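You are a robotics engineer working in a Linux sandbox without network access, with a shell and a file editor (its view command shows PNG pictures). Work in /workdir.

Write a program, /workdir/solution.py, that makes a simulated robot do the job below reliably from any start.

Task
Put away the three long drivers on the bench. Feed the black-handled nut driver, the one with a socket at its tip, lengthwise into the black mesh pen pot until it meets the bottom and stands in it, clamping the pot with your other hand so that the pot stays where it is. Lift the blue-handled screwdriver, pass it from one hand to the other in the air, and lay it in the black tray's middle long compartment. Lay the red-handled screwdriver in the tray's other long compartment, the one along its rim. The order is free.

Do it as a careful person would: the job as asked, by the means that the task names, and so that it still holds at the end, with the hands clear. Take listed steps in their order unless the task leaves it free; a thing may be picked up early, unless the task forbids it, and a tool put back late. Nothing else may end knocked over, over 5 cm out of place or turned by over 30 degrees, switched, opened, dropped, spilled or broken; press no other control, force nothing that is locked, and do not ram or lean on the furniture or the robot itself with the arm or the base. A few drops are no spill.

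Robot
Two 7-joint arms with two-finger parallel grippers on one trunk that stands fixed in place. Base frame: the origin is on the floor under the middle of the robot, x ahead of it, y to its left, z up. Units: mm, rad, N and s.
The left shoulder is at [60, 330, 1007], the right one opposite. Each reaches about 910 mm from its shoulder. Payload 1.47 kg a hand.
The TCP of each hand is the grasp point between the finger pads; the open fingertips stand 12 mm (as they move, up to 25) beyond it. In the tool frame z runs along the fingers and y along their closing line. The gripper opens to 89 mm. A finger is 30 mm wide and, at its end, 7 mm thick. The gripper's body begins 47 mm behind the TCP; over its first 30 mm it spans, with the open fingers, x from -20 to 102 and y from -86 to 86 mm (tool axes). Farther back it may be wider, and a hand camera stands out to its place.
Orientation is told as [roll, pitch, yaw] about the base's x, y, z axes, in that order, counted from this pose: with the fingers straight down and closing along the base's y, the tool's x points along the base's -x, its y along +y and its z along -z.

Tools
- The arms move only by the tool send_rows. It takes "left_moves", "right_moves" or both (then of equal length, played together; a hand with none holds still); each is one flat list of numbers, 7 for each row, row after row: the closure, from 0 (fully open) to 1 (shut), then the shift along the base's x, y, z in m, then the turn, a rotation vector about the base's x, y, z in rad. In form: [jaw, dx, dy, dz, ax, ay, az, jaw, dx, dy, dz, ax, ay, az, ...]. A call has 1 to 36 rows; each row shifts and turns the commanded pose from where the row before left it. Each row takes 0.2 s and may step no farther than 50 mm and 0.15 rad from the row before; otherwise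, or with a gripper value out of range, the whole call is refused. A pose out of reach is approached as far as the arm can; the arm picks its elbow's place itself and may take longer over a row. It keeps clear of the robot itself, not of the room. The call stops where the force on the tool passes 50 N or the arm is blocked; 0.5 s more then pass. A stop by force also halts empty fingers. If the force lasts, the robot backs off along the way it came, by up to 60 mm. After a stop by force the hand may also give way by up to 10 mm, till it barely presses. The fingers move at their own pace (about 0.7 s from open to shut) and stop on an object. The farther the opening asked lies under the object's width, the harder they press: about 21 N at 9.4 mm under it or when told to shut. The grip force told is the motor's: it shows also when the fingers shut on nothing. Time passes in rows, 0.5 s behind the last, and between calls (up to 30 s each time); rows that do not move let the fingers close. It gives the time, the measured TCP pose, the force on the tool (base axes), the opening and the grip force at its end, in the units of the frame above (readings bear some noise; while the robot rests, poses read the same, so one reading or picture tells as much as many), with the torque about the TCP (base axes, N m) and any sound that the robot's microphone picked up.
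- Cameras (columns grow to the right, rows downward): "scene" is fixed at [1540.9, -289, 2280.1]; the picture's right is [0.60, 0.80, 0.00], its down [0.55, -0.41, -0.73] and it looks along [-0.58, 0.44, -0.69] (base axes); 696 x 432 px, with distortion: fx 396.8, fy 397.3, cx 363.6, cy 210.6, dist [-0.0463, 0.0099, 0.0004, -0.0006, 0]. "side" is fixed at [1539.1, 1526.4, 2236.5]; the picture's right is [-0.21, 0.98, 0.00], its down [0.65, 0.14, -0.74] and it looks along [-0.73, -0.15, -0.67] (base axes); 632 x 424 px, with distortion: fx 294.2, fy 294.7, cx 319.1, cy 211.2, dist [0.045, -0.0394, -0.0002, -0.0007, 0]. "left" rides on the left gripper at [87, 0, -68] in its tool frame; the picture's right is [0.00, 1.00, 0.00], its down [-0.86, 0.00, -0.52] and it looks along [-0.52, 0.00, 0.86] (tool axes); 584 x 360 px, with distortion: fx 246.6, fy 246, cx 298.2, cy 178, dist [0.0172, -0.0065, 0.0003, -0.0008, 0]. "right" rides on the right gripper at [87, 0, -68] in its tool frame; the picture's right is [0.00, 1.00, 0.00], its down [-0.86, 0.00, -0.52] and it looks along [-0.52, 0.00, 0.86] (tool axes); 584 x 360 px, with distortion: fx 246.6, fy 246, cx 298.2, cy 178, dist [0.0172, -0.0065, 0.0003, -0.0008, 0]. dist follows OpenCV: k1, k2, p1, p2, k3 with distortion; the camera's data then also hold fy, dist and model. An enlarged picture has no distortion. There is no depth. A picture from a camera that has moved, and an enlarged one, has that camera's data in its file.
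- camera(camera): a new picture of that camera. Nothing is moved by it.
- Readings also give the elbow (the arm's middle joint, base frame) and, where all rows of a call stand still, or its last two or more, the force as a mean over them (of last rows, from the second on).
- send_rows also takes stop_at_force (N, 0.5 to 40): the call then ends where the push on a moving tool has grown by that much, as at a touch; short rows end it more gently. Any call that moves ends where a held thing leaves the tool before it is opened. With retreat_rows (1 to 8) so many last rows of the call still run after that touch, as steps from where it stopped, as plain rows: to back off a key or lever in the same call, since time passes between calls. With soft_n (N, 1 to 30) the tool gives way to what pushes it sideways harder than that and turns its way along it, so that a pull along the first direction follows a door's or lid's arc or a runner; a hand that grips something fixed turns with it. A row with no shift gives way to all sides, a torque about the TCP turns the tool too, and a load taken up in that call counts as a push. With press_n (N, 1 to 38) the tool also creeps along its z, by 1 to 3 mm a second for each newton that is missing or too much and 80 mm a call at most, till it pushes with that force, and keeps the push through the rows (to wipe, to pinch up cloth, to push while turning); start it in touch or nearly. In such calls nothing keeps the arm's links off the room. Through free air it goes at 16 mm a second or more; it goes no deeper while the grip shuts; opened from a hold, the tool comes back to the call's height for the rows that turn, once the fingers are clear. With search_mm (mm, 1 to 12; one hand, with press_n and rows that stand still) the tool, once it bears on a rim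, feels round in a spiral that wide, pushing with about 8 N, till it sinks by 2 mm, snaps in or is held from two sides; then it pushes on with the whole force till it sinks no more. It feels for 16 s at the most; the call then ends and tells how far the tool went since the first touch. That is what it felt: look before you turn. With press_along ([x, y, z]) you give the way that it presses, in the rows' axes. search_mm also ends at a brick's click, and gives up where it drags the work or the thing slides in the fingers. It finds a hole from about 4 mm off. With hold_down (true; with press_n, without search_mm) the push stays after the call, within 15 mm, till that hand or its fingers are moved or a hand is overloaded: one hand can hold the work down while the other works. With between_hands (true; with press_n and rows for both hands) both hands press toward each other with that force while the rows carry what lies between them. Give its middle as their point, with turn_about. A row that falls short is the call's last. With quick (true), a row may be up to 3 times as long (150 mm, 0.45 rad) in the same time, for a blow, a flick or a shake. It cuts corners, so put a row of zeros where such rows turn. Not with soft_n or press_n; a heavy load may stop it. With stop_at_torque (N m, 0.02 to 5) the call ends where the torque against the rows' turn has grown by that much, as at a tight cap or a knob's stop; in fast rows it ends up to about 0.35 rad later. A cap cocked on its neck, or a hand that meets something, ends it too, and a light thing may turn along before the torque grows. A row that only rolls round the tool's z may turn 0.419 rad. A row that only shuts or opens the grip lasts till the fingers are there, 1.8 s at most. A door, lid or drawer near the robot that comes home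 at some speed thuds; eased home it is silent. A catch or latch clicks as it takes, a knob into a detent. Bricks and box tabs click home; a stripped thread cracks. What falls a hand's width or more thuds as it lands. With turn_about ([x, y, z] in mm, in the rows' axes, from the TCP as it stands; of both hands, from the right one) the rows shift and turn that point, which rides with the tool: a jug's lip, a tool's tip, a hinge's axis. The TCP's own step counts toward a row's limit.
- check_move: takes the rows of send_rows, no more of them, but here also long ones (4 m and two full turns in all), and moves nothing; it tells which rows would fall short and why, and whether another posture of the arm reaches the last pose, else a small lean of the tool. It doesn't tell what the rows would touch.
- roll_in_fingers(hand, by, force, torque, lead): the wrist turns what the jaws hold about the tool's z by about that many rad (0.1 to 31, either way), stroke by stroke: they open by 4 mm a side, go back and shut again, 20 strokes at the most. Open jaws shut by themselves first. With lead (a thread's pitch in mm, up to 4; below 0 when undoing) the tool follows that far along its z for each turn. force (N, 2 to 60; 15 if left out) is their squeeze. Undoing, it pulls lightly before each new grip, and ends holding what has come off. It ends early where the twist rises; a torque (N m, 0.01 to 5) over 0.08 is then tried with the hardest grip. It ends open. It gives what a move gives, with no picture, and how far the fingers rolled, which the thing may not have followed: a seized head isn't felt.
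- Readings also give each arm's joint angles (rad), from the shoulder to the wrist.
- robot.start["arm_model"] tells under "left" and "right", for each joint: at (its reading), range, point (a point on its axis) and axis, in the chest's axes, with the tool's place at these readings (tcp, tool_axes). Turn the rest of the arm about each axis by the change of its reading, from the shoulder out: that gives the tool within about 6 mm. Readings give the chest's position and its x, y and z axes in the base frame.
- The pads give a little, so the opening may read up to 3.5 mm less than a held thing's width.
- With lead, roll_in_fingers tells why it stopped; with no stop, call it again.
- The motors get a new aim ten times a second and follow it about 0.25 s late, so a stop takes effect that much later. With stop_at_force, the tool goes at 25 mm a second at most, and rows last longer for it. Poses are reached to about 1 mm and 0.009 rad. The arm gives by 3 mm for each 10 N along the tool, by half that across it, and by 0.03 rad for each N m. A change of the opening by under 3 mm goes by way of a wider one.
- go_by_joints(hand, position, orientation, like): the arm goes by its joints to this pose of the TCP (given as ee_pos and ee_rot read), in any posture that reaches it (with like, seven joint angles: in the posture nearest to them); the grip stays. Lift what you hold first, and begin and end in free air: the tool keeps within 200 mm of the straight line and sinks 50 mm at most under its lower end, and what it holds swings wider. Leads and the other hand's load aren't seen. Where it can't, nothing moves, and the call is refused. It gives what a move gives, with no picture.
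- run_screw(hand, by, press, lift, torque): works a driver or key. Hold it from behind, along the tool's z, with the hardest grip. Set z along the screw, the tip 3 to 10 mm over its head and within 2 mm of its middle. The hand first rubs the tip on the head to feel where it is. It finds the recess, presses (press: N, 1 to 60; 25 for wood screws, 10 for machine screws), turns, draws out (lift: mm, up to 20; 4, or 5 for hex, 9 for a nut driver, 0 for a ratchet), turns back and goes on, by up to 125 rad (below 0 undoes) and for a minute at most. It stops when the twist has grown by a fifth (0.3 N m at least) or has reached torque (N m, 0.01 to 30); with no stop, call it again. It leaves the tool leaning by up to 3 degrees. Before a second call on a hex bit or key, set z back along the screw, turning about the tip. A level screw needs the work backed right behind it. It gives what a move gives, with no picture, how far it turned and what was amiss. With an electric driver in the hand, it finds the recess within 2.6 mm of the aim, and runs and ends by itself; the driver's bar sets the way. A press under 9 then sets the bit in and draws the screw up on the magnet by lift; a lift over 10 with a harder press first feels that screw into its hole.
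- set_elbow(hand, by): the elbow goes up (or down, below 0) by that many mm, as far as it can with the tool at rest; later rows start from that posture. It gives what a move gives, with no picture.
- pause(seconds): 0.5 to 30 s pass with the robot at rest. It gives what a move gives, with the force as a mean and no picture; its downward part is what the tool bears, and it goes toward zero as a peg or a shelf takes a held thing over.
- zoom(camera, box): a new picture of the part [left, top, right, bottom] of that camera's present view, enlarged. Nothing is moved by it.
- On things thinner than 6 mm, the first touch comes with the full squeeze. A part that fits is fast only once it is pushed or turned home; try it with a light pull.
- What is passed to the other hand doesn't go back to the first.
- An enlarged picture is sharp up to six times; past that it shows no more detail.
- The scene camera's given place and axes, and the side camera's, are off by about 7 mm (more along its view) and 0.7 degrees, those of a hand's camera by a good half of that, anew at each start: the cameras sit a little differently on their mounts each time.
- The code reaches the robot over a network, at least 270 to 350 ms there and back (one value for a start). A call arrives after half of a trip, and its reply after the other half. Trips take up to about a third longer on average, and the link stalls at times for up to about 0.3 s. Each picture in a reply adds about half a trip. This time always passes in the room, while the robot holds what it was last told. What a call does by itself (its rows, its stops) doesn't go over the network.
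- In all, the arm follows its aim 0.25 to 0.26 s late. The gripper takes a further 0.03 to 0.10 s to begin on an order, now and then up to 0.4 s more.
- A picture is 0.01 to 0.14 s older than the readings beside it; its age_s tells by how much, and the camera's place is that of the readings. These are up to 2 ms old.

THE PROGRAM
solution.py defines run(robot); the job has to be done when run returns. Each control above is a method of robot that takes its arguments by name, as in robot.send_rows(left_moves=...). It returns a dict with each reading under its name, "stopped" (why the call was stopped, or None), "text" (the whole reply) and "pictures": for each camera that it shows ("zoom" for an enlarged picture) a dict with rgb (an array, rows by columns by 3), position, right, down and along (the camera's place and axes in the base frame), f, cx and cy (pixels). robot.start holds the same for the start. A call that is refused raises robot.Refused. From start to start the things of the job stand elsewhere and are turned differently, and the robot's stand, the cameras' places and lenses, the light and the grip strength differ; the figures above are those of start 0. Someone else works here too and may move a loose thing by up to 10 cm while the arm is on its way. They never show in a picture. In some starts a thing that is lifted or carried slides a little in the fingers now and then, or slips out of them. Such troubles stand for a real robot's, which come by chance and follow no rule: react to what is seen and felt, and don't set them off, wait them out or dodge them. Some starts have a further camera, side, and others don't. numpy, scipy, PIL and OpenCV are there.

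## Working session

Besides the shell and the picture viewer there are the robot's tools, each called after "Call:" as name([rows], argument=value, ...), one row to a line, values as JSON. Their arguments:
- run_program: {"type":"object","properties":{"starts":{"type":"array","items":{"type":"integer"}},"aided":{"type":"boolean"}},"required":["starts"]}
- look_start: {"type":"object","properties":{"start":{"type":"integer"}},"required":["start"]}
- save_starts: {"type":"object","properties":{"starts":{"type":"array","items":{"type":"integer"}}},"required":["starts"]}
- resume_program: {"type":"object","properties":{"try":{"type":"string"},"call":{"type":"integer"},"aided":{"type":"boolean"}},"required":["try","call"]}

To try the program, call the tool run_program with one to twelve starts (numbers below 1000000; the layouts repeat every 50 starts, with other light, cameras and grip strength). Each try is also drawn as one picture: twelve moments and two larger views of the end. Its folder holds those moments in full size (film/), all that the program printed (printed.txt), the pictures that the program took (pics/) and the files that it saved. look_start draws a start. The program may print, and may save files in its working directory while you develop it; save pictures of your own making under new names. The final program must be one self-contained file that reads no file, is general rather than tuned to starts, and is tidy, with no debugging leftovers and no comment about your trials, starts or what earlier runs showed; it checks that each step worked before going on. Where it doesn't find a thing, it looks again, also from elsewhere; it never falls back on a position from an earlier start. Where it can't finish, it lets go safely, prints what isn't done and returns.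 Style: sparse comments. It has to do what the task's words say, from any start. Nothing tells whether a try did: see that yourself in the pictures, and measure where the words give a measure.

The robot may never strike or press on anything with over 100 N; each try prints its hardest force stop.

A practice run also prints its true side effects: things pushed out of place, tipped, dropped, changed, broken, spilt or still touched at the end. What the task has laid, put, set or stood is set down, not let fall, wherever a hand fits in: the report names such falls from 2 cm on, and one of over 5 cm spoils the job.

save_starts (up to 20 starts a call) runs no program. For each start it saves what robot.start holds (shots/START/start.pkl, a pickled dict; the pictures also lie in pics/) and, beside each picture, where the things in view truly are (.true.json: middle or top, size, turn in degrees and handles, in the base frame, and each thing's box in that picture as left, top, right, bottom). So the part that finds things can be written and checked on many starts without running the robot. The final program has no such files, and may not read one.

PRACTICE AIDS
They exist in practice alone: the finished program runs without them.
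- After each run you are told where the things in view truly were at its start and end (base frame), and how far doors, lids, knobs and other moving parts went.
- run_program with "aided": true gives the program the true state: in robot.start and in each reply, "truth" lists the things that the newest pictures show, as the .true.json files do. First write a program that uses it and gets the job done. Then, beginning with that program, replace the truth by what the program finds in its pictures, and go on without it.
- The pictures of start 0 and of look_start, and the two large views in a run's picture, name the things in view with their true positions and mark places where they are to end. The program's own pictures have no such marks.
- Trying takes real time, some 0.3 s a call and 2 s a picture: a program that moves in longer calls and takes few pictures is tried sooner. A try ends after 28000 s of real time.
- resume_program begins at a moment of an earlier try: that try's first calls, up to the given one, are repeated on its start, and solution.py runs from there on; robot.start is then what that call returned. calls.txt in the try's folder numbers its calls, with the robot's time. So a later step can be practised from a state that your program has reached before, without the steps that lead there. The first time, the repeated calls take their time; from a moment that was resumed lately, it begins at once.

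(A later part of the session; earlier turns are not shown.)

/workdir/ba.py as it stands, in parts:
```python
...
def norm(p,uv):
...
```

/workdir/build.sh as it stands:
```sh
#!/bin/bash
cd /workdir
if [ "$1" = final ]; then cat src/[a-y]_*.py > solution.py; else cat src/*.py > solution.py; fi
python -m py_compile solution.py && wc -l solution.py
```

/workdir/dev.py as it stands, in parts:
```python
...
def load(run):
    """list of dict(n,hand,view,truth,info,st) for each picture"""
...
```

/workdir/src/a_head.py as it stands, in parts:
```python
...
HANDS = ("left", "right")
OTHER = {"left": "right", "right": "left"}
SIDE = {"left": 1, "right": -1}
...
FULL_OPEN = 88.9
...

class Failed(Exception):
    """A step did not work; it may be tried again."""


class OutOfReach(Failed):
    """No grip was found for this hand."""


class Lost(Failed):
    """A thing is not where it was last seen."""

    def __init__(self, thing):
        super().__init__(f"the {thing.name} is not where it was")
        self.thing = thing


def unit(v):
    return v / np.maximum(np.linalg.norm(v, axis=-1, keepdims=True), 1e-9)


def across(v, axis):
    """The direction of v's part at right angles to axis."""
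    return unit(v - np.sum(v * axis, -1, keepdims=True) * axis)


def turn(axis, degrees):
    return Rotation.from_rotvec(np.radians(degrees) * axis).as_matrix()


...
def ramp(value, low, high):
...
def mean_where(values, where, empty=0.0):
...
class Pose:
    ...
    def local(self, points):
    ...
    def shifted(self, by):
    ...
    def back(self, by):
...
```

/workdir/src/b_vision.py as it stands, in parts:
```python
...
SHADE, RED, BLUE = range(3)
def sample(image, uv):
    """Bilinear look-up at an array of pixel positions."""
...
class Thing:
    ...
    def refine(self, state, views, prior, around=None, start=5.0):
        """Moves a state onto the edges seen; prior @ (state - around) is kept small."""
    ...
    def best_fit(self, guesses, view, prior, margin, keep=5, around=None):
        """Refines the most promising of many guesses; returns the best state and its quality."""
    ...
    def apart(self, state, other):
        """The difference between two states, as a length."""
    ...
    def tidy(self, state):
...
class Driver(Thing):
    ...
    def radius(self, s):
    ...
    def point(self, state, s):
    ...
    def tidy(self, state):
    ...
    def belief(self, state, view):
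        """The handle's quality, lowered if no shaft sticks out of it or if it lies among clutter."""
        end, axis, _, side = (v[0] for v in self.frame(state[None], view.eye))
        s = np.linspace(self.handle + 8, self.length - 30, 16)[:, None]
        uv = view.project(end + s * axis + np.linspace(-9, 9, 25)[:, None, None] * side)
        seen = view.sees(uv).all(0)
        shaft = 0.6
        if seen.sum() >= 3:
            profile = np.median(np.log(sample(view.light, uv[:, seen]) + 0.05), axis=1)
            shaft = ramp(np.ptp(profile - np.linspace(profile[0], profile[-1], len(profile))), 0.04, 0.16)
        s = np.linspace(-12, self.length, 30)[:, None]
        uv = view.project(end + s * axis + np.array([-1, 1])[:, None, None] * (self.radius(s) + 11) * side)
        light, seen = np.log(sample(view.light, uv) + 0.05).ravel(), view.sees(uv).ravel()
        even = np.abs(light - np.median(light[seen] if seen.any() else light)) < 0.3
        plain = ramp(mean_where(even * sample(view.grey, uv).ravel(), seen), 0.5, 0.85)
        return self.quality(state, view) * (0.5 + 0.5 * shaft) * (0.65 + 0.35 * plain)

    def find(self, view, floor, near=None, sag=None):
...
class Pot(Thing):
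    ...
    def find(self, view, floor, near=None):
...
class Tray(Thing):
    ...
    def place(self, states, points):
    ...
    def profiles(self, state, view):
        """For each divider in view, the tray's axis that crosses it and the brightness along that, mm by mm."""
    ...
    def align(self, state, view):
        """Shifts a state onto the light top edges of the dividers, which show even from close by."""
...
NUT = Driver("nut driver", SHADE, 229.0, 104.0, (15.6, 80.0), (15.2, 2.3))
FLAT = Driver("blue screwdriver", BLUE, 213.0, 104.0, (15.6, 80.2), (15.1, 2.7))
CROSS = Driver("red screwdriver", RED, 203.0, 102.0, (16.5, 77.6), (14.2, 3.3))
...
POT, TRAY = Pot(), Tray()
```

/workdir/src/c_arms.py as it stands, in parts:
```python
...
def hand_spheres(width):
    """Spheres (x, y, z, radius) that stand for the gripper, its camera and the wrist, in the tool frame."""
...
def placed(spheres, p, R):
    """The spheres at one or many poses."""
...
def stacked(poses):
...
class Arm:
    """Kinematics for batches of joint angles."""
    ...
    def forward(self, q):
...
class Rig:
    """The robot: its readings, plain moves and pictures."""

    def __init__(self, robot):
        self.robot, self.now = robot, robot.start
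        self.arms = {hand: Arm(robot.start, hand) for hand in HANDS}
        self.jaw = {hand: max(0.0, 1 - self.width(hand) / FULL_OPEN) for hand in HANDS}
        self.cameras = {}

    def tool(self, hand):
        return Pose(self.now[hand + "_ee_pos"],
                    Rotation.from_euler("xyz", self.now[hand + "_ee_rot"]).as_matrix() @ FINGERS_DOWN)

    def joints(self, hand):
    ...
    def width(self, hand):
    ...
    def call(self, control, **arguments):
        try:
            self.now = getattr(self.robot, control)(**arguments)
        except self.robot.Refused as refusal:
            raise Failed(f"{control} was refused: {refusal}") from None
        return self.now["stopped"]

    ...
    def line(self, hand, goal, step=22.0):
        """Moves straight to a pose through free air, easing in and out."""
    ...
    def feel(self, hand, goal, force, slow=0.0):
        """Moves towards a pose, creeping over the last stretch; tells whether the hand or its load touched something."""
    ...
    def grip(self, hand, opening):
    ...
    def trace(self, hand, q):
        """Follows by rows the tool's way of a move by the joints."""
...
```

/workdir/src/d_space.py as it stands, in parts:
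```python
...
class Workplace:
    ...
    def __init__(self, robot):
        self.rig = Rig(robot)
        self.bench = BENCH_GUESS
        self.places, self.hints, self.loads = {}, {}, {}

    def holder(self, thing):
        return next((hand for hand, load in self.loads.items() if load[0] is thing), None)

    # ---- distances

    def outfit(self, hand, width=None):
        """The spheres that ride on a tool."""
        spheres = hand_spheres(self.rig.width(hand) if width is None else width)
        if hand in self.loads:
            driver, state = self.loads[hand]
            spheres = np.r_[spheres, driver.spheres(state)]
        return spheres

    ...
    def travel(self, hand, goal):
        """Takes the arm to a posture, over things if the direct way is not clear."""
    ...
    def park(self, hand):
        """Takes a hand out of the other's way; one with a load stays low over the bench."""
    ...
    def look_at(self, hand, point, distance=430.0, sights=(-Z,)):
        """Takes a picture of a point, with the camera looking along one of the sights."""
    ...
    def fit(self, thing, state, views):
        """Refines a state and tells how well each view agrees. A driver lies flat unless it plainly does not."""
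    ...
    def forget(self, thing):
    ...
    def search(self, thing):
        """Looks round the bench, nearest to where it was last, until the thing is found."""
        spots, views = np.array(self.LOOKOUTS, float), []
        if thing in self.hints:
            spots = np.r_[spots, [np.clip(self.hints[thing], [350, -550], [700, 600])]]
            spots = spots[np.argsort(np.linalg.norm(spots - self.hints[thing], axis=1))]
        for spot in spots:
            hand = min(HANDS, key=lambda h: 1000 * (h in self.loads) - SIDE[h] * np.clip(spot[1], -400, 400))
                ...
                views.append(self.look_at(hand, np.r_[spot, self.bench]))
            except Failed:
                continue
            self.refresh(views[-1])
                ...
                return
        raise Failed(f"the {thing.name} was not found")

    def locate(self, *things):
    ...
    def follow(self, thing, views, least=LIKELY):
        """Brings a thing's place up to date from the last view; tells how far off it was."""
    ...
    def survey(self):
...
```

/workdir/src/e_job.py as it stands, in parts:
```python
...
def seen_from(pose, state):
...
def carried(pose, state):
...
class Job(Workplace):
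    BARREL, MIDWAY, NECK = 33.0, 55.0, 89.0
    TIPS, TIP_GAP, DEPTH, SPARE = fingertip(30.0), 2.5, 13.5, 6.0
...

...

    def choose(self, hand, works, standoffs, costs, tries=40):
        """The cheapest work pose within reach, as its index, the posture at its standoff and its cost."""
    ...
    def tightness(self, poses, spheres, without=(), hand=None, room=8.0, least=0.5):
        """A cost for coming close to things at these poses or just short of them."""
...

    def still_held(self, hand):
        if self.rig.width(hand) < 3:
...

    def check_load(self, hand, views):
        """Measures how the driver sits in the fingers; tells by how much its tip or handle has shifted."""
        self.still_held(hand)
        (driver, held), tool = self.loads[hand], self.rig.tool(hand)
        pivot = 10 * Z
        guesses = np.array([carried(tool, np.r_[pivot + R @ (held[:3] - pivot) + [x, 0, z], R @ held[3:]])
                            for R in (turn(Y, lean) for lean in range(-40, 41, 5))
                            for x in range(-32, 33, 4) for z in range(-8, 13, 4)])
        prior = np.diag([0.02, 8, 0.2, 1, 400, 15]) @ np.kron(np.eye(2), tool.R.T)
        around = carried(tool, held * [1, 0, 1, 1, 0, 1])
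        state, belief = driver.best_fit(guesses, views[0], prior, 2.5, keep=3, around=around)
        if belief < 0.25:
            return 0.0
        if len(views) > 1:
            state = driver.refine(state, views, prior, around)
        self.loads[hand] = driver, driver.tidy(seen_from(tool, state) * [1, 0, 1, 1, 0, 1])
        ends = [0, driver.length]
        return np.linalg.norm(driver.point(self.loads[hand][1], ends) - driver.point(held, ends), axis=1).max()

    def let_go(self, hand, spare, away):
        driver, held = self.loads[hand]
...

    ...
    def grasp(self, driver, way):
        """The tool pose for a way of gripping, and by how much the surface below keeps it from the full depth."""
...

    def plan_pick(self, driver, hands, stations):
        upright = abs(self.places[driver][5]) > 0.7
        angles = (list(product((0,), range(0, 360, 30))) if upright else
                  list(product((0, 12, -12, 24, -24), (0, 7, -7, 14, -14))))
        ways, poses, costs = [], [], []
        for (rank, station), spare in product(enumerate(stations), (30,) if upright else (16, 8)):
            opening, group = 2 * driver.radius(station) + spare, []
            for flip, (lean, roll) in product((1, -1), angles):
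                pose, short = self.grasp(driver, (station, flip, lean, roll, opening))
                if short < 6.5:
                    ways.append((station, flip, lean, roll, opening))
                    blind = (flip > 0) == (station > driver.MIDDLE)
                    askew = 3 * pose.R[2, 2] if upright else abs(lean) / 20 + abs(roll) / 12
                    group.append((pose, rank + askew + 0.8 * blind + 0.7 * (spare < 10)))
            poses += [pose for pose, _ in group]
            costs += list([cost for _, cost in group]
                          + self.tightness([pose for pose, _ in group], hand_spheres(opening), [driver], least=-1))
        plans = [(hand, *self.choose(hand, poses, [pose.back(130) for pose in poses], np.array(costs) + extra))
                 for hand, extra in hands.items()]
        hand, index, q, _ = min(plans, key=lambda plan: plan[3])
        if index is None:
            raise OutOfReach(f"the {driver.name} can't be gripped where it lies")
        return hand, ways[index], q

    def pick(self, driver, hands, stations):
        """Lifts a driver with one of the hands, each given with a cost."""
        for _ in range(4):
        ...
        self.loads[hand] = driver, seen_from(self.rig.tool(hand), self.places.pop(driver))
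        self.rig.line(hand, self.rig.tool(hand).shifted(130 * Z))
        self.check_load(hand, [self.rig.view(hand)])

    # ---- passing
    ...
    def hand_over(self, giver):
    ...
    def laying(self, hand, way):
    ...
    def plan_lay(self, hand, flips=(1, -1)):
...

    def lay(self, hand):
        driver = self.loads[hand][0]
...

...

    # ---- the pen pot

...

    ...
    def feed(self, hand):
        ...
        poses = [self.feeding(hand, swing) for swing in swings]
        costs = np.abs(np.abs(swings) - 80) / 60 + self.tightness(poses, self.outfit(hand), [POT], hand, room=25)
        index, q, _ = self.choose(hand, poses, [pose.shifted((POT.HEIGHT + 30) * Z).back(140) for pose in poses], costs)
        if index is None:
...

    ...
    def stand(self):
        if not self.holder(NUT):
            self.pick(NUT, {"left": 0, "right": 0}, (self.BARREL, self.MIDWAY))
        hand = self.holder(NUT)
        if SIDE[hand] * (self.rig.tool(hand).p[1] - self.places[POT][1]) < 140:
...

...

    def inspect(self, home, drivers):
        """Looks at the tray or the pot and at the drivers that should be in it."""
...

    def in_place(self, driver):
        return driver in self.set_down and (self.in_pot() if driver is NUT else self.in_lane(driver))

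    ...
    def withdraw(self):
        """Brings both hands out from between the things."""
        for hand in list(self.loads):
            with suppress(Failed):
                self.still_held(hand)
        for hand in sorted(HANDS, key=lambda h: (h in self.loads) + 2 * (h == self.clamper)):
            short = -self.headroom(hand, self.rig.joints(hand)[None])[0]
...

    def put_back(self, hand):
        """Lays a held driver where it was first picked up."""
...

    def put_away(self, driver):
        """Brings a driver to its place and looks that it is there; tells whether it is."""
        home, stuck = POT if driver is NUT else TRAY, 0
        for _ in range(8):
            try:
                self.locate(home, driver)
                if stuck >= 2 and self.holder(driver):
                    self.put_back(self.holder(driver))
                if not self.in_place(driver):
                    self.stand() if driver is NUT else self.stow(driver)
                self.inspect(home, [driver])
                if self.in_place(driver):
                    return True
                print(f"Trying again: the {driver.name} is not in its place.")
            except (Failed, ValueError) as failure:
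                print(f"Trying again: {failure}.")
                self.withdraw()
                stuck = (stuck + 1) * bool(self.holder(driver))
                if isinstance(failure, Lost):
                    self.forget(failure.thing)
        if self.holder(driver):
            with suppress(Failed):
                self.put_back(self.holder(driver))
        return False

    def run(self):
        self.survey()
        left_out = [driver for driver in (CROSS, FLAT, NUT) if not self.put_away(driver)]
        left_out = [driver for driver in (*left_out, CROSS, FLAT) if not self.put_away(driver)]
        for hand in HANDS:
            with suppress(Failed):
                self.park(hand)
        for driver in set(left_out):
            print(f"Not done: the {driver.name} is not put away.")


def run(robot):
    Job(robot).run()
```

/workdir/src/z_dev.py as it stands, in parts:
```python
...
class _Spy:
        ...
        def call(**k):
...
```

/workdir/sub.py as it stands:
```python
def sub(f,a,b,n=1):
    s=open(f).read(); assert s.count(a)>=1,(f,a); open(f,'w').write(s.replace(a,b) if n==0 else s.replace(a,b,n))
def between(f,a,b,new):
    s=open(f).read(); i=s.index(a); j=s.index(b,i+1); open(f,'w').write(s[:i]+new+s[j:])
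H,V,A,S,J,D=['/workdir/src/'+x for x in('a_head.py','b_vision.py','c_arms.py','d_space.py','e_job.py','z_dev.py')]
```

```bash
cd /workdir && cat > e1.py <<'EOF'
from sub import *
between(H,'class Failed(Exception):','def unit(v):','''class Failed(Exception):
    """A step did not work. It is tried again; cost is how much patience that takes."""
    cost = 2


class Refused(Failed):
    """The robot did not take a call."""


class Slipped(Failed):
    """A driver has left the fingers."""
    cost = 1


class NoWay(Failed):
    """A thing was not found, or no grip for it."""
    cost = 6


class Lost(Failed):
    """A thing is not where it was last seen."""

    def __init__(self, thing):
        super().__init__(f"the {thing.name} is not where it was")
        self.thing = thing


''')
sub(A,'''    """The robot: its readings, plain moves and pictures."""

    def __init__(self, robot):
        self.robot, self.now = robot, robot.start
''','''    """The robot: its readings, plain moves and pictures. watch is called after each move."""

    def __init__(self, robot, watch):
        self.robot, self.now, self.watch = robot, robot.start, watch
''')
sub(A,'''            raise Failed(f"{control} was refused: {refusal}") from None
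''','''            raise Refused(f"{control} was refused: {refusal}") from None
        self.watch()
''')
sub(A,'''        except Failed:
            stopped = self.trace(hand, q)''','''        except Refused:
            stopped = self.trace(hand, q)''')
sub(S,'Rig(robot)','Rig(robot, self.watch_loads)')
sub(S,'''    # ---- distances
''','''    def watch_loads(self):
        for hand, (driver, _) in list(self.loads.items()):
            if self.rig.width(hand) < 1.2:
                del self.loads[hand]
                self.hints[driver] = self.rig.tool(hand).p[:2]
                raise Slipped(f"the {driver.name} has slipped out of the {hand} hand")

    # ---- distances
''')
sub(S,'raise Failed(f"the {thing.name} was not found")','raise NoWay(f"the {thing.name} was not found")')
between(J,'    def still_held(self, hand):','    def let_go(','''    def check_load(self, hand, views):
        """Measures how the driver sits in the fingers; tells by how much its tip or handle has shifted."""
        (driver, held), tool = self.loads[hand], self.rig.tool(hand)
        pivot = 10 * Z
        guesses = np.array([carried(tool, np.r_[pivot + R @ (held[:3] - pivot) + [x, 0, z], R @ held[3:]])
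                            for R in (turn(Y, lean) for lean in range(-40, 41, 5))
                            for x in range(-32, 33, 4) for z in range(-8, 13, 4)])
        prior = np.diag([0.02, 8, 0.2, 1, 400, 15]) @ np.kron(np.eye(2), tool.R.T)
        around = carried(tool, held * [1, 0, 1, 1, 0, 1])
        state, belief = max((driver.best_fit(guesses, view, prior, 2.5, keep=3, around=around) for view in views),
                            key=lambda fit: fit[1])
        if belief < 0.25:
            return 0.0
        if len(views) > 1:
            state = driver.refine(state, views, prior, around)
        self.loads[hand] = driver, driver.tidy(seen_from(tool, state) * [1, 0, 1, 1, 0, 1])
        ends = [0, driver.length]
        return np.linalg.norm(driver.point(self.loads[hand][1], ends) - driver.point(held, ends), axis=1).max()

''')
s=open(J).read()
import re
s=re.sub(r'\n +self\.still_held\((hand|giver|taker)\)(?=\n)','',s)
s=s.replace('OutOfReach','NoWay')
open(J,'w').write(s)
sub(J,'''        for hand in list(self.loads):
            with suppress(Failed):
        for hand in sorted''','''        for hand in sorted''')
EOF
python e1.py; grep -n "still_held" src/*; python t_slip.py 014_start2 014_start4 014_start5 014_start6 2>&1 | cut -c1-220; cat t_find.py
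```

```text
014_start2 28.5 UJ*[red 15 z910] UdU*[red 33 z943] UJJdhJdUJJJdUdhUJJJdUJdd U*[nut 191 z900] U*[nut 202 z908]
014_start4 28.5 U*[red 13 z903] UJdU*[red 32 z963] UJJJdd UJJhhdh
014_start5 25.8 UJdUJJdUJJJd UJdUJJJd UJdU*[red 80 z970] UJdUJJdUJJJd UJdUJd UJJJJdUJJdUJdd UJJhhdh U*[red 248 z899]
014_start6 25.4 UJdUJJdUJ*[red 35 z919] U*[blu 77 z903] UJJJJdd UJhhdh
from dev import *
rows={};bad=[];t0=time.time()
for s in range(int(sys.argv[1]),int(sys.argv[2])):
    st=pickle.load(open(f'shots/{s}/start.pkl','rb')); T=truth(s)
    for h in HANDS:
        p=st['pictures'][h]; cam=HandCamera(p); cam.calibrate(p); v=View(p,cam,grippers(st))
        for th in eval(sys.argv[3]):
            x,q=th.find(v,750)
            e=(x-T[th]) if x is not None else None
            ok=e is not None and np.linalg.norm(e[:2])<15 and np.abs(e[3:]).max(initial=0)<.2
            if ok and isinstance(th,Driver): e=np.r_[e[:3]@T[th][3:],e[:3]@np.cross(Z,T[th][3:]),e[2],np.degrees(np.cross(T[th][3:],x[3:])[2]),np.degrees(x[5])]
            rows.setdefault((th.name,h),[]).append((ok,q,e))
            if (not ok and q>.45) or (q<.55 and h==('right' if th is TRAY else 'left')):
                print(s,h,th.name,'ok' if ok else 'WRONG',round(q,2),x,T[th][:2]); bad.append((draw(v,[(th,x)]),f'{s} {h} {th.name} {q:.2f}'))
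for k,r in rows.items():
    E=np.array([e for ok,q,e in r if ok and q>.5]); Q=np.array([q for ok,q,e in r if ok])
    if len(E): print(k,len(E),'/',len(r),'mean',E.mean(0),'sd',E.std(0),'q',np.percentile(Q,[0,10,50]),'wrongq',round(max([q for ok,q,e in r if not ok],default=0),2))
print(time.time()-t0)
if bad: mont([b[0] for b in bad[:12]],'v/a.png',3,labels=[b[1] for b in bad])
```

```bash
cd /workdir && cat > t_path.py <<'EOF'
from dev import *
for run in sys.argv[1:]:
    L=pickle.load(open(glob.glob(f'/workdir/runs/{run}*/log.pkl')[0],'rb')); st=L[0][2]
    arms={h:Arm(st,h) for h in HANDS}
    for n,(name,k,r,info) in enumerate(L):
        if name=='go_by_joints' and k['hand'] in info['loads'] and 'tray' in info['places']:
            h=k['hand']; a=np.array(st[h+'_joint angles']); b=np.array(k['like'])
            p=arms[h].forward(a+np.linspace(0,1,30)[:,None]*(b-a))[0]-[info['places']['tray'][0],0,750]
            print(run,n,h,info['loads'][h][0][:4],info['where'][-1:],'from',p[0].round(),'to',p[-1].round(),'x',p[:,0].min().round(),p[:,0].max().round(),'z',p[:,2].min().round(),p[:,2].max().round(),'dt',round(r['time']-st['time'],1),'SLIP' if r['stopped'] else '')
        if name not in('camera',): st=r
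EOF
python t_path.py 014_start1 014_start2 014_start3 014_start4 014_start6
```

```text
014_start1 15 right red  ['lay'] from [-113.  -62.  159.] to [ -48. -145.  230.] x -113.0 -48.0 z 159.0 230.0 dt 4.8 
014_start1 16 right red  ['lay'] from [ -47. -145.  231.] to [  -7. -242.  162.] x -47.0 -7.0 z 162.0 231.0 dt 4.1 
014_start1 39 left blue ['hand_over'] from [-64. 332. 160.] to [ 44. 216. 168.] x -98.0 44.0 z 124.0 168.0 dt 3.2 
014_start1 52 right blue ['lay'] from [ -0. 160. 167.] to [-24. -69. 206.] x -24.0 -0.0 z 167.0 206.0 dt 2.7 
014_start1 53 right blue ['lay'] from [-23. -70. 205.] to [ -56. -317.  165.] x -56.0 -23.0 z 165.0 205.0 dt 2.0 
014_start1 58 right blue ['lay'] from [  -6. -317.  164.] to [  73. -317.  164.] x -6.0 73.0 z 164.0 164.0 dt 4.5 
014_start1 63 right blue ['lay'] from [  22. -317.  162.] to [ -55. -321.  161.] x -55.0 22.0 z 161.0 162.0 dt 4.5 
014_start1 92 left nut  ['feed'] from [ 81. 139. 158.] to [-11.  98. 244.] x -11.0 81.0 z 158.0 244.0 dt 2.1 
014_start1 93 left nut  ['feed'] from [-11.  98. 243.] to [ 23.  71. 319.] x -17.0 23.0 z 243.0 319.0 dt 1.8 
014_start2 15 right red  ['lay'] from [-75.  88. 157.] to [  10. -243.  160.] x -75.0 13.0 z 157.0 162.0 dt 4.4 
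014_start2 29 right red  ['lay'] from [  18. -243.  161.] to [  12. -243.  159.] x 12.0 18.0 z 159.0 161.0 dt 2.0 
014_start2 43 right red  ['lay'] from [  11. -399.  169.] to [  12. -244.  160.] x 11.0 17.0 z 160.0 169.0 dt 2.4 
014_start2 130 left blue ['hand_over'] from [  3. 431. 157.] to [-27. 265. 219.] x -58.0 3.0 z 121.0 219.0 dt 3.1 
014_start2 143 right blue ['lay'] from [ 29. 235. 218.] to [ 29. 115. 288.] x 29.0 34.0 z 218.0 288.0 dt 3.1 
014_start2 147 right blue ['lay'] from [ -74. -437.  235.] to [ -75. -316.  165.] x -75.0 -68.0 z 165.0 235.0 dt 2.1 
014_start2 152 right blue ['lay'] from [  56. -313.  164.] to [  73. -314.  165.] x 56.0 73.0 z 163.0 165.0 dt 4.5 
014_start2 154 right blue ['lay'] from [ -22. -315.  165.] to [ -74. -314.  164.] x -74.0 -22.0 z 164.0 165.0 dt 5.4 
014_start2 156 right blue ['lay'] from [-104. -314.  164.] to [ -73. -314.  165.] x -104.0 -73.0 z 164.0 165.0 dt 2.3 
014_start2 164 right blue ['lay'] from [ -73. -314.  205.] to [  73. -314.  164.] x -73.0 73.0 z 164.0 205.0 dt 4.5 
014_start2 166 right blue ['lay'] from [ -20. -314.  165.] to [ -65. -314.  164.] x -65.0 -20.0 z 164.0 165.0 dt 5.4 
014_start2 168 right blue ['lay'] from [ -98. -314.  164.] to [ -73. -314.  165.] x -98.0 -73.0 z 164.0 165.0 dt 2.2 
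014_start2 173 right blue ['lay'] from [  55. -313.  164.] to [  73. -314.  165.] x 55.0 73.0 z 163.0 165.0 dt 4.5 
014_start3 15 right red  ['lay'] from [-97. -53. 159.] to [  15. -243.  162.] x -97.0 15.0 z 159.0 162.0 dt 2.6 
014_start3 38 left blue ['hand_over'] from [-99. 441. 160.] to [ 46. 199. 220.] x -99.0 46.0 z 138.0 220.0 dt 3.3 
014_start3 51 right blue ['lay'] from [-10. 167. 222.] to [ -56. -316.  163.] x -56.0 -10.0 z 151.0 222.0 dt 4.0 
014_start3 56 right blue ['lay'] from [  32. -315.  163.] to [  74. -314.  163.] x 32.0 74.0 z 162.0 163.0 dt 4.6 
014_start3 58 right blue ['lay'] from [  -8. -315.  163.] to [ -57. -315.  162.] x -57.0 -8.0 z 162.0 163.0 dt 5.3 
014_start3 87 left nut  ['feed'] from [ 79. 137. 159.] to [ -5. 124. 251.] x -5.0 79.0 z 159.0 251.0 dt 2.0 
014_start3 88 left nut  ['feed'] from [ -5. 124. 252.] to [ 28. 131. 324.] x -9.0 28.0 z 252.0 324.0 dt 1.8 
014_start4 28 right red  ['lay'] from [-34.  86. 162.] to [  13. -243.  165.] x -34.0 25.0 z 162.0 168.0 dt 4.3 
014_start4 39 right red  ['lay'] from [  61. -400.  170.] to [  11. -245.  162.] x 11.0 61.0 z 162.0 170.0 dt 1.7 
014_start4 58 left blue ['hand_over'] from [-36. 369. 159.] to [ 45. 197. 220.] x -54.0 45.0 z 139.0 220.0 dt 4.6 
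014_start4 71 right blue ['lay'] from [-11. 168. 220.] to [-42. -40. 233.] x -42.0 -11.0 z 220.0 234.0 dt 3.0 
014_start4 72 right blue ['lay'] from [-42. -40. 234.] to [ -55. -317.  163.] x -55.0 -41.0 z 163.0 234.0 dt 2.1 
014_start4 101 left nut  ['feed'] from [ 79. 139. 159.] to [ -7. 127. 253.] x -7.0 79.0 z 159.0 253.0 dt 2.0 
014_start4 102 left nut  ['feed'] from [ -6. 128. 253.] to [ 22. 135. 325.] x -11.0 22.0 z 253.0 325.0 dt 1.9 
014_start6 15 right red  ['lay'] from [-60.   7. 157.] to [  12. -294.  159.] x -60.0 15.0 z 157.0 159.0 dt 3.8 
014_start6 30 right red  ['lay'] from [  60. -399.  170.] to [  11. -300.  159.] x 11.0 60.0 z 159.0 170.0 dt 2.3 
014_start6 41 right red  ['put_back'] from [  61. -401.  169.] to [  46. -186.  222.] x 46.0 67.0 z 169.0 222.0 dt 2.6 
014_start6 42 right red  ['put_back'] from [  46. -186.  222.] to [-58.   5. 136.] x -58.0 46.0 z 136.0 222.0 dt 1.9 
014_start6 91 left blue ['hand_over'] from [ 13. 291. 156.] to [-34. 226. 174.] x -34.0 13.0 z 145.0 174.0 dt 2.6 
014_start6 92 left blue ['hand_over'] from [-34. 226. 174.] to [ 48. 194. 169.] x -34.0 48.0 z 164.0 174.0 dt 2.0 
014_start6 105 right blue ['lay'] from [ -9. 167. 168.] to [-27. -66. 208.] x -27.0 -9.0 z 168.0 208.0 dt 3.0 
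014_start6 106 right blue ['lay'] from [-26. -66. 208.] to [ -57. -367.  161.] x -57.0 -26.0 z 160.0 208.0 dt 2.4 
014_start6 135 left nut  ['feed'] from [ 75. 172. 158.] to [ 25.   5. 326.] x -15.0 75.0 z 154.0 326.0 dt 5.0 
```

```bash
cd /workdir && cat > e2.py <<'EOF'
from sub import *
sub(J,'BARREL, MIDWAY, NECK = 33.0, 55.0, 89.0','BARREL, MIDWAY, NECK, SHAFT = 33.0, 55.0, 89.0, 124.0')
between(J,'    def plan_pick(self','    def pick(self','''    def plan_pick(self, driver, hands, stations):
        upright = abs(self.places[driver][5]) > 0.7
        angles = (list(product((0,), range(0, 360, 30))) if upright else
                  list(product((0, 12, -12, 24, -24), (0, 7, -7, 14, -14))))
        ways, poses, costs = [], [], []
        for (station, cost), spare in product(stations.items(), (30,) if upright else (16, 8)):
            opening = 2 * driver.radius(station) + spare
            group = [(station, flip, lean, roll, opening) for flip in (1, -1) for lean, roll in angles]
            grasps, short = zip(*(self.grasp(driver, way) for way in group))
            _, flip, lean, roll, _ = np.transpose(group)
            blind = (flip > 0) == (station > driver.MIDDLE)
            askew = 3 * stacked(grasps)[1][:, 2, 2] if upright else np.abs(lean) / 20 + np.abs(roll) / 12
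            ways += group
            poses += grasps
            costs += list(cost + askew + 1.4 * blind + 0.7 * (spare < 10) + np.where(np.less(short, 6.5), 0, np.inf)
                          + self.tightness(grasps, hand_spheres(opening), [driver], least=-1))
        plans = [(hand, *self.choose(hand, poses, [pose.back(130) for pose in poses], np.array(costs) + extra))
                 for hand, extra in hands.items()]
        hand, index, q, _ = min(plans, key=lambda plan: plan[3])
        if index is None:
            raise NoWay(f"the {driver.name} can't be gripped where it lies")
        return hand, ways[index], q

''')
sub(J,'"""Lifts a driver with one of the hands, each given with a cost."""','"""Lifts a driver with one of the hands at one of the stations, each given with a cost."""')
sub(J,'''        self.rig.line(hand, self.rig.tool(hand).shifted(130 * Z))
        self.check_load(hand, [self.rig.view(hand)])
''','''        self.lift(hand)
        self.check_load(hand, [self.rig.view(hand)])

    def lift(self, hand):
        """Raises a load and, where the way is clear, brings it in from the bench's front edge."""
        tool = self.rig.tool(hand)
        inward = np.clip(self.places.get(TRAY, tool.p)[0] - tool.p[0], 0, 130)
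        for share in (1, 0.5, 0):
            way = 130 * Z + share * inward * X
            gaps = self.gaps(placed(self.outfit(hand), tool.p + np.linspace(0, 1, 20)[:, None] * way, tool.R))
            if gaps.min() > min(gaps[0], 25) - 1:
                break
        self.rig.line(hand, tool.shifted(way))
''')
between(J,'    def lay(self, hand):','    # ---- the pen pot','''    def check_over_tray(self, hand):
        view = self.rig.view(hand)
        self.places[TRAY] = TRAY.align(self.places[TRAY], view)
        return self.check_load(hand, [view])

    def lay(self, hand):
        driver = self.loads[hand][0]
        self.park(OTHER[hand])
        for _ in range(4):
            way, q = self.plan_lay(hand)
            self.travel(hand, q)
            if self.check_over_tray(hand) > 25:
                continue
            way = self.plan_lay(hand, way[:1])[0]
            self.rig.line(hand, self.laying(hand, way).shifted(50 * Z))
            if self.check_over_tray(hand) < 12:
                break
            self.rig.line(hand, self.rig.tool(hand).shifted(80 * Z))
        else:
            raise Failed(f"the {driver.name} does not sit still in the fingers")
        pose = self.laying(hand, way)
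        self.rig.line(hand, pose.shifted(45 * Z))
        if not self.rig.feel(hand, pose.shifted(-14 * Z), 3, slow=22) or self.rig.tool(hand).p[2] - pose.p[2] > 11:
            raise Failed(f"the {driver.name} did not come to rest on the tray's floor")
        self.set_down.add(driver)
        self.let_go(hand, self.SPARE, -130 * self.rig.tool(hand).R[:, 2])
        self.rig.grip(hand, FULL_OPEN)

    def in_lane(self, driver):
        if driver not in self.places or TRAY not in self.places:
            return False
        ends = TRAY.pose(self.places[TRAY]).local(driver.point(self.places[driver], [0, driver.MIDDLE, driver.length]))
        return bool((np.abs(ends - [0, self.LANES[driver], 16]) < [[146, 30, 17], [146, 30, 12], [146, 44, 17]]).all())

    def stow(self, driver):
        near = "left" if self.places[TRAY][1] > 0 else "right"
        far, to_pass = OTHER[near], {self.NECK: 0, self.BARREL: 1, self.SHAFT: 7}
        if driver is FLAT and driver not in self.passed and not self.holder(driver):
            self.pick(driver, {far: 0}, to_pass)
        elif not self.holder(driver):
            try:
                self.pick(driver, {near: 0}, {self.NECK: 0, self.BARREL: 1, self.MIDWAY: 2, self.SHAFT: 5})
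            except NoWay:
                self.pick(driver, {far: 0}, {**to_pass, self.NECK: 2})
        if self.holder(driver) == far:
            self.hand_over(far)
        self.lay(near)

''')
EOF
python e2.py; cat > t_align.py <<'EOF'
from dev import *
rng=np.random.default_rng(0); n=acc=0; errs=[]
for run in sys.argv[1:]:
    for p in load(run):
        if p['info'].get('where',[''])[-1:]==['lay'] or 'check_over_tray' in p['info'].get('where',[]):
            T=p['truth'].get(TRAY)
            if T is None: continue
            try: e=TRAY.align(T+[3,-2,0,0],p['view'])-T
            except Lost: e='LOST'
            a=0
            for k in range(100):
                d=rng.uniform(15,100); t=rng.uniform(0,7); s=T+[d*np.cos(t),d*np.sin(t),0,rng.choice([0,rng.uniform(-.3,.3)])]
                try:
                    r=TRAY.align(s,p['view'])
                    if TRAY.apart(r,T)>8: a+=1
                except Lost: pass
            print(run,p['n'],'z',round(p['view'].eye[2]-750),e,'false accept %',a,[(ax,round(float(np.max(np.maximum(pr[4:-4]-np.maximum(pr[:-8],pr[8:]),0))),2)) for ax,pr in TRAY.profiles(T,p['view'])])
EOF
python t_align.py 014_start1 014_start3 014_start4 014_start6
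```

```text
014_start1 17 z 251 [ 0. -1.  0.  0.] false accept % 3 [(1, 0.04), (1, 0.53), (0, 0.56), (0, 0.36)]
014_start1 19 z 171 [ 1. -1.  0.  0.] false accept % 15 [(1, 0.24), (1, 0.61), (0, 0.54), (0, 0.47)]
014_start1 54 z 224 [-1.  1.  0.  0.] false accept % 2 [(1, 0.38), (1, 0.52), (0, 0.21)]
014_start1 56 z 145 [-2.  1.  0.  0.] false accept % 4 [(1, 0.84), (1, 0.53), (0, 0.56)]
014_start1 59 z 224 [0. 0. 0. 0.] false accept % 3 [(1, 0.12), (1, 0.52), (0, 0.51), (0, 0.44)]
014_start1 61 z 146 [2. 0. 0. 0.] false accept % 9 [(1, 0.47), (1, 0.66), (0, 0.45)]
014_start1 64 z 224 [-1.  1.  0.  0.] false accept % 7 [(1, 0.36), (1, 0.4), (0, 0.23)]
014_start1 66 z 147 [-2.  1.  0.  0.] false accept % 8 [(1, 0.9), (1, 0.67), (0, 0.67)]
014_start3 16 z 213 [-1. -1.  0.  0.] false accept % 2 [(1, 0.01), (1, 0.5), (0, 0.44), (0, 0.2)]
014_start3 18 z 135 [-3. -1.  0.  0.] false accept % 1 [(1, 0.26), (1, 0.77), (0, 0.53)]
014_start3 52 z 225 [-1.  0.  0.  0.] false accept % 4 [(1, 0.16), (1, 0.44), (0, 0.22)]
014_start3 54 z 145 [-2.  0.  0.  0.] false accept % 7 [(1, 0.1), (1, 0.58), (0, 0.33)]
014_start3 57 z 226 [1. 0. 0. 0.] false accept % 6 [(1, 0.1), (1, 0.42), (0, 0.27), (0, 0.19)]
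014_start3 59 z 225 [-1.  0.  0.  0.] false accept % 8 [(1, 0.14), (1, 0.45), (0, 0.19)]
014_start3 61 z 145 [-1.  0.  0.  0.] false accept % 6 [(1, 0.19), (1, 0.55), (0, 0.31)]
014_start4 29 z 246 [-1.  0.  0.  0.] false accept % 6 [(1, 0.38), (1, 0.49), (0, 0.74), (0, 0.22)]
014_start4 31 z 164 [-2. -1.  0.  0.] false accept % 1 [(1, 0.35), (1, 0.55), (0, 0.49), (0, 0.29)]
014_start4 40 z 242 [-1. -1.  0.  0.] false accept % 9 [(1, 0.54), (1, 0.47), (0, 0.81), (0, 0.3)]
014_start4 73 z 230 [-2.  0.  0.  0.] false accept % 6 [(1, 0.3), (1, 0.32), (0, 0.22)]
014_start4 75 z 154 [-2.  0.  0.  0.] false accept % 8 [(1, 0.89), (1, 0.65), (0, 0.34)]
014_start6 16 z 233 [ 0. -1.  0.  0.] false accept % 0 [(1, 0.0), (1, 0.5), (0, 0.87), (0, 0.22)]
014_start6 18 z 154 [-1. -2.  0.  0.] false accept % 6 [(1, 0.21), (1, 0.57), (0, 0.53), (0, 0.27)]
014_start6 31 z 232 [ 0. -1.  0.  0.] false accept % 0 [(1, 0.03), (1, 0.51), (0, 0.84), (0, 0.22)]
014_start6 33 z 150 [-1. -2.  0.  0.] false accept % 5 [(1, 0.14), (1, 0.6), (0, 0.54), (0, 0.36)]
014_start6 107 z 224 [ 0. -1.  0.  0.] false accept % 0 [(1, 0.15), (1, 0.32), (0, 0.24)]
014_start6 109 z 152 [-1. -1.  0.  0.] false accept % 10 [(1, 0.19), (1, 0.69), (0, 0.31)]
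```

```bash
cd /workdir && cat > e3.py <<'EOF'
from sub import *
sub(J,'if gaps.min() > min(gaps[0], 25) - 1:','if gaps.min() > np.clip(gaps[0] - 1, 0, 25):')
sub(J,'''        costs = np.abs(np.abs(swings) - 80) / 60 + self.tightness(poses, self.outfit(hand), [POT], hand, room=25)
''','''        costs = (np.abs(np.abs(swings) - 80) / 60 + self.tightness(poses, self.outfit(hand), [POT], hand, room=25)
                 + self.tightness(poses, hand_spheres(self.rig.width(hand))))
''')
sub(J,'''            self.pick(NUT, {"left": 0, "right": 0}, (self.BARREL, self.MIDWAY))
''','''            near = self.tray_hand()
            self.pick(NUT, {OTHER[near]: 0, near: 3}, {self.BARREL: 0, self.MIDWAY: 1, self.NECK: 3, self.SHAFT: 8})
''')
sub(J,'''    def stow(self, driver):
        near = "left" if self.places[TRAY][1] > 0 else "right"
''','''    def tray_hand(self):
        return "left" if self.places.get(TRAY, -Y)[1] > 0 else "right"

    def stow(self, driver):
        near = self.tray_hand()
''')
between(J,'    def inspect(self','    def in_place(','''    def inspect(self, home, driver):
        """Looks at the tray or the pot and at the driver that should be in it."""
        hand = "left" if self.places[home][1] > 150 else "right"
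        self.park(OTHER[hand])
        self.rig.grip(hand, FULL_OPEN)
        if home is POT:
            sights = [turn(Z, swing) @ [0, -0.7 * SIDE[hand], -1] for swing in (-40, 40, 0)]
            view = self.look_at(hand, self.places[POT] + 130 * Z, 280, sights)
        else:
            view = self.look_at(hand, self.places[TRAY][:3], 380)
        self.follow(home, [view])
        self.follow(driver, [view], 0.3)

''')
between(J,'    def put_away(self','def run(robot)','''    def put_away(self, driver):
        """Brings a driver to its place and looks that it is there; tells whether it is."""
        home, patience, stuck = POT if driver is NUT else TRAY, 12, 0
        while patience > 0:
            try:
                self.locate(home, driver)
                if stuck >= 2 and self.holder(driver):
                    self.put_back(self.holder(driver))
                    stuck = 0
                if not self.in_place(driver):
                    self.stand() if driver is NUT else self.stow(driver)
                self.inspect(home, driver)
                if not self.in_place(driver):
                    raise Failed(f"the {driver.name} is not in its place")
                return True
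            except Failed as failure:
                print(f"Setback: {failure}.")
                self.withdraw()
                patience -= failure.cost
                stuck = (stuck + 1) * bool(self.holder(driver))
                if isinstance(failure, Lost):
                    self.forget(failure.thing)
        if self.holder(driver):
            with suppress(Failed):
                self.put_back(self.holder(driver))
        return False

    def run(self):
        self.survey()
        # The second round takes up what is left and checks that nothing was disturbed later.
        for _ in range(2):
            left_out = [driver for driver in (CROSS, FLAT, NUT) if not self.put_away(driver)]
        for hand in HANDS:
            with suppress(Failed):
                self.park(hand)
        for driver in left_out:
            print(f"Not done: the {driver.name} has not been set down in its place.")


''')
sub(S,'''            spots = np.r_[spots, [np.clip(self.hints[thing], [350, -550], [700, 600])]]
''','''            spots = np.r_[spots, np.clip(self.hints[thing], [350, -500], [650, 500]) + [[0, 0], [60, 90]]]
''')
sub(V,'''        plain = ramp(mean_where(even * sample(view.grey, uv).ravel(), seen), 0.5, 0.85)
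''','''        dark = sample(view.colours, uv)[..., SHADE].ravel() * (self.colour != SHADE)
        plain = ramp(mean_where(np.maximum(even * sample(view.grey, uv).ravel(), dark), seen), 0.5, 0.85)
''')
EOF
python e3.py; ./build.sh; python t_find.py 0 50 "(FLAT,CROSS)"; cat > t_intray.py <<'EOF'
from dev import *
for run in sys.argv[1:]:
    for p in load(run):
        if p['info'].get('where',[''])[-1:] in(['inspect'],['search']):
            T=p['truth']; o=[]
            for d in (FLAT,CROSS):
                if d in T and TRAY in T and (np.abs(TRAY.pose(T[TRAY]).local(T[d][:3])[:2])<TRAY.HALF).all():
                    x,q=d.find(p['view'],754,T[d])
                    o.append((d.name[:4],round(q,2),None if x is None else (x-T[d])[:3].round(1)))
            if o: print(run,p['n'],p['info']['where'][-1],round(p['view'].eye[2]-750),o)
EOF
python t_intray.py 014_start1 014_start2 014_start4 014_start5 | head -50
```

```text
1547 solution.py
41 left blue screwdriver WRONG 0.26 [ 877.97 -649.76  765.08   -0.41   -0.91   -0.05] [348.87 372.04]
('blue screwdriver', 'left') 49 / 50 mean [ 0.31  0.15  0.1  -0.31 -2.71] sd [1.01 1.16 0.03 0.33 0.03] q [0.79 0.88 0.96] wrongq 0.26
('red screwdriver', 'left') 50 / 50 mean [-0.51 -0.09 -0.81 -0.34 -3.28] sd [0.98 0.98 0.04 0.34 0.02] q [0.91 0.96 0.98] wrongq 0
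('blue screwdriver', 'right') 22 / 50 mean [ 0.07 -0.28  0.1  -0.24 -2.71] sd [1.44 1.24 0.02 0.67 0.03] q [0.14 0.66 0.91] wrongq 0.28
('red screwdriver', 'right') 50 / 50 mean [-0.7  -0.03 -0.79 -0.34 -3.29] sd [1.02 1.14 0.04 0.44 0.03] q [0.7  0.9  0.96] wrongq 0
58.340150356292725
014_start1 27 inspect 301 [('red ', np.float64(0.64), array([-0.4,  1.7, -0.8]))]
014_start1 74 inspect 301 [('blue', np.float64(0.97), array([-0.6,  1.2,  8.1])), ('red ', np.float64(0.49), array([36.9, 36.8, -0.8]))]
014_start1 107 inspect 365 [('blue', np.float64(0.96), array([-0.1,  1. ,  8.1])), ('red ', np.float64(0.99), array([-0.9,  1.3, -0.8]))]
014_start1 110 inspect 301 [('blue', np.float64(0.97), array([-0.4,  0.9,  8.1])), ('red ', np.float64(0.52), array([-0.7,  0.8, -0.8]))]
014_start1 113 search 515 [('blue', np.float64(0.94), array([-0.1,  1.3,  8.1])), ('red ', np.float64(0.97), array([-0.6,  1.5, -0.8]))]
014_start1 116 inspect 300 [('blue', np.float64(0.97), array([-0.2,  0.7,  8.1])), ('red ', np.float64(0.76), array([-0.9,  0.9, -0.6]))]
014_start1 119 inspect 300 [('blue', np.float64(0.97), array([-0.3,  1. ,  8.1])), ('red ', np.float64(0.76), array([-0.9,  1.1, -0.7]))]
014_start2 19 search 426 [('red ', np.float64(0.99), array([ 0.6,  1.7, -0.8]))]
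014_start2 38 search 432 [('red ', np.float64(1.0), array([-0.3, -0.6, -0.8]))]
014_start2 41 search 432 [('red ', np.float64(1.0), array([-0.4, -1.1, -0.8]))]
014_start2 47 search 425 [('red ', np.float64(1.0), array([ 1. ,  1.4, -0.7]))]
014_start2 50 search 426 [('red ', np.float64(0.76), array([ 0.8,  5. , -0.8]))]
014_start2 53 search 426 [('red ', np.float64(1.0), array([ 0.5,  1.4, -0.8]))]
014_start2 57 search 432 [('red ', np.float64(0.64), array([-0.1, -5.5, -0.8]))]
014_start2 61 search 512 [('red ', np.float64(0.19), array([-16.4, -31.9,  -0.8]))]
014_start2 65 search 432 [('red ', np.float64(0.48), array([ 0.9, -1.4, -0.8]))]
014_start2 68 search 432 [('red ', 0.0, None)]
014_start2 71 search 432 [('red ', 0.0, None)]
014_start2 74 search 518 [('red ', 0.0, None)]
014_start2 78 search 426 [('red ', np.float64(1.0), array([ 1.1,  1.5, -0.7]))]
014_start2 81 search 426 [('red ', np.float64(0.75), array([ 0.9,  5. , -0.8]))]
014_start2 84 search 426 [('red ', np.float64(1.0), array([ 0.5,  1.3, -0.8]))]
014_start2 88 search 432 [('red ', np.float64(0.64), array([ 0.1, -5.5, -0.8]))]
014_start2 92 search 511 [('red ', np.float64(0.36), array([-11.8,  27.7,  -0.8]))]
014_start2 96 search 432 [('red ', np.float64(0.49), array([ 0.5, -1.1, -0.8]))]
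014_start2 99 search 432 [('red ', 0.0, None)]
014_start2 102 search 432 [('red ', 0.0, None)]
014_start2 105 search 518 [('red ', 0.0, None)]
014_start2 109 search 426 [('red ', np.float64(1.0), array([ 0.8,  1.5, -0.8]))]
014_start2 112 search 426 [('red ', np.float64(0.71), array([ 0.8,  4.9, -0.8]))]
014_start2 115 search 425 [('red ', np.float64(1.0), array([ 0.5,  1.2, -0.8]))]
014_start2 119 search 432 [('red ', np.float64(0.63), array([ 0.3, -5.2, -0.8]))]
014_start2 182 inspect 293 [('blue', np.float64(0.97), array([-1.3,  1.8,  7. ])), ('red ', np.float64(0.88), array([-0.1,  1.4, -0.7]))]
014_start2 194 search 432 [('blue', 0.0, None), ('red ', 0.0, None)]
014_start2 205 search 432 [('blue', 0.0, None), ('red ', 0.0, None)]
014_start4 37 search 430 [('red ', np.float64(0.94), array([-0.1, -1.4,  4.2]))]
014_start4 43 search 436 [('red ', np.float64(0.94), array([0.1, 0.3, 4.2]))]
014_start4 46 search 435 [('red ', np.float64(0.94), array([-0.1,  0.4,  4.2]))]
014_start4 83 inspect 306 [('blue', np.float64(0.97), array([0.6, 1.7, 8. ])), ('red ', np.float64(1.0), array([0.1, 0.1, 4.4]))]
014_start4 116 inspect 367 [('blue', np.float64(0.9), array([-0. ,  0.5,  8.1])), ('red ', np.float64(0.2), array([-28.3, -35.4,   4.2]))]
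014_start4 126 inspect 306 [('blue', np.float64(0.97), array([0.4, 1.8, 8. ])), ('red ', np.float64(0.98), array([0.2, 0.6, 4.3]))]
014_start5 24 search 430 [('red ', 0.0, None)]
014_start5 35 search 430 [('red ', 0.0, None)]
014_start5 60 search 430 [('red ', 0.0, None)]
014_start5 85 search 430 [('red ', np.float64(1.0), array([ 1.5,  0.5, -0.7]))]
014_start5 98 search 429 [('red ', np.float64(0.41), array([-11.6,  33.1,  -0.8]))]
014_start5 101 search 430 [('red ', np.float64(1.0), array([ 2.3, -0.6, -0.7]))]
014_start5 121 search 430 [('red ', 0.0, None)]
014_start5 132 search 430 [('red ', 0.0, None)]
014_start5 207 inspect 301 [('blue', np.float64(0.94), array([ 0.2, -0.5,  8.1]))]
```

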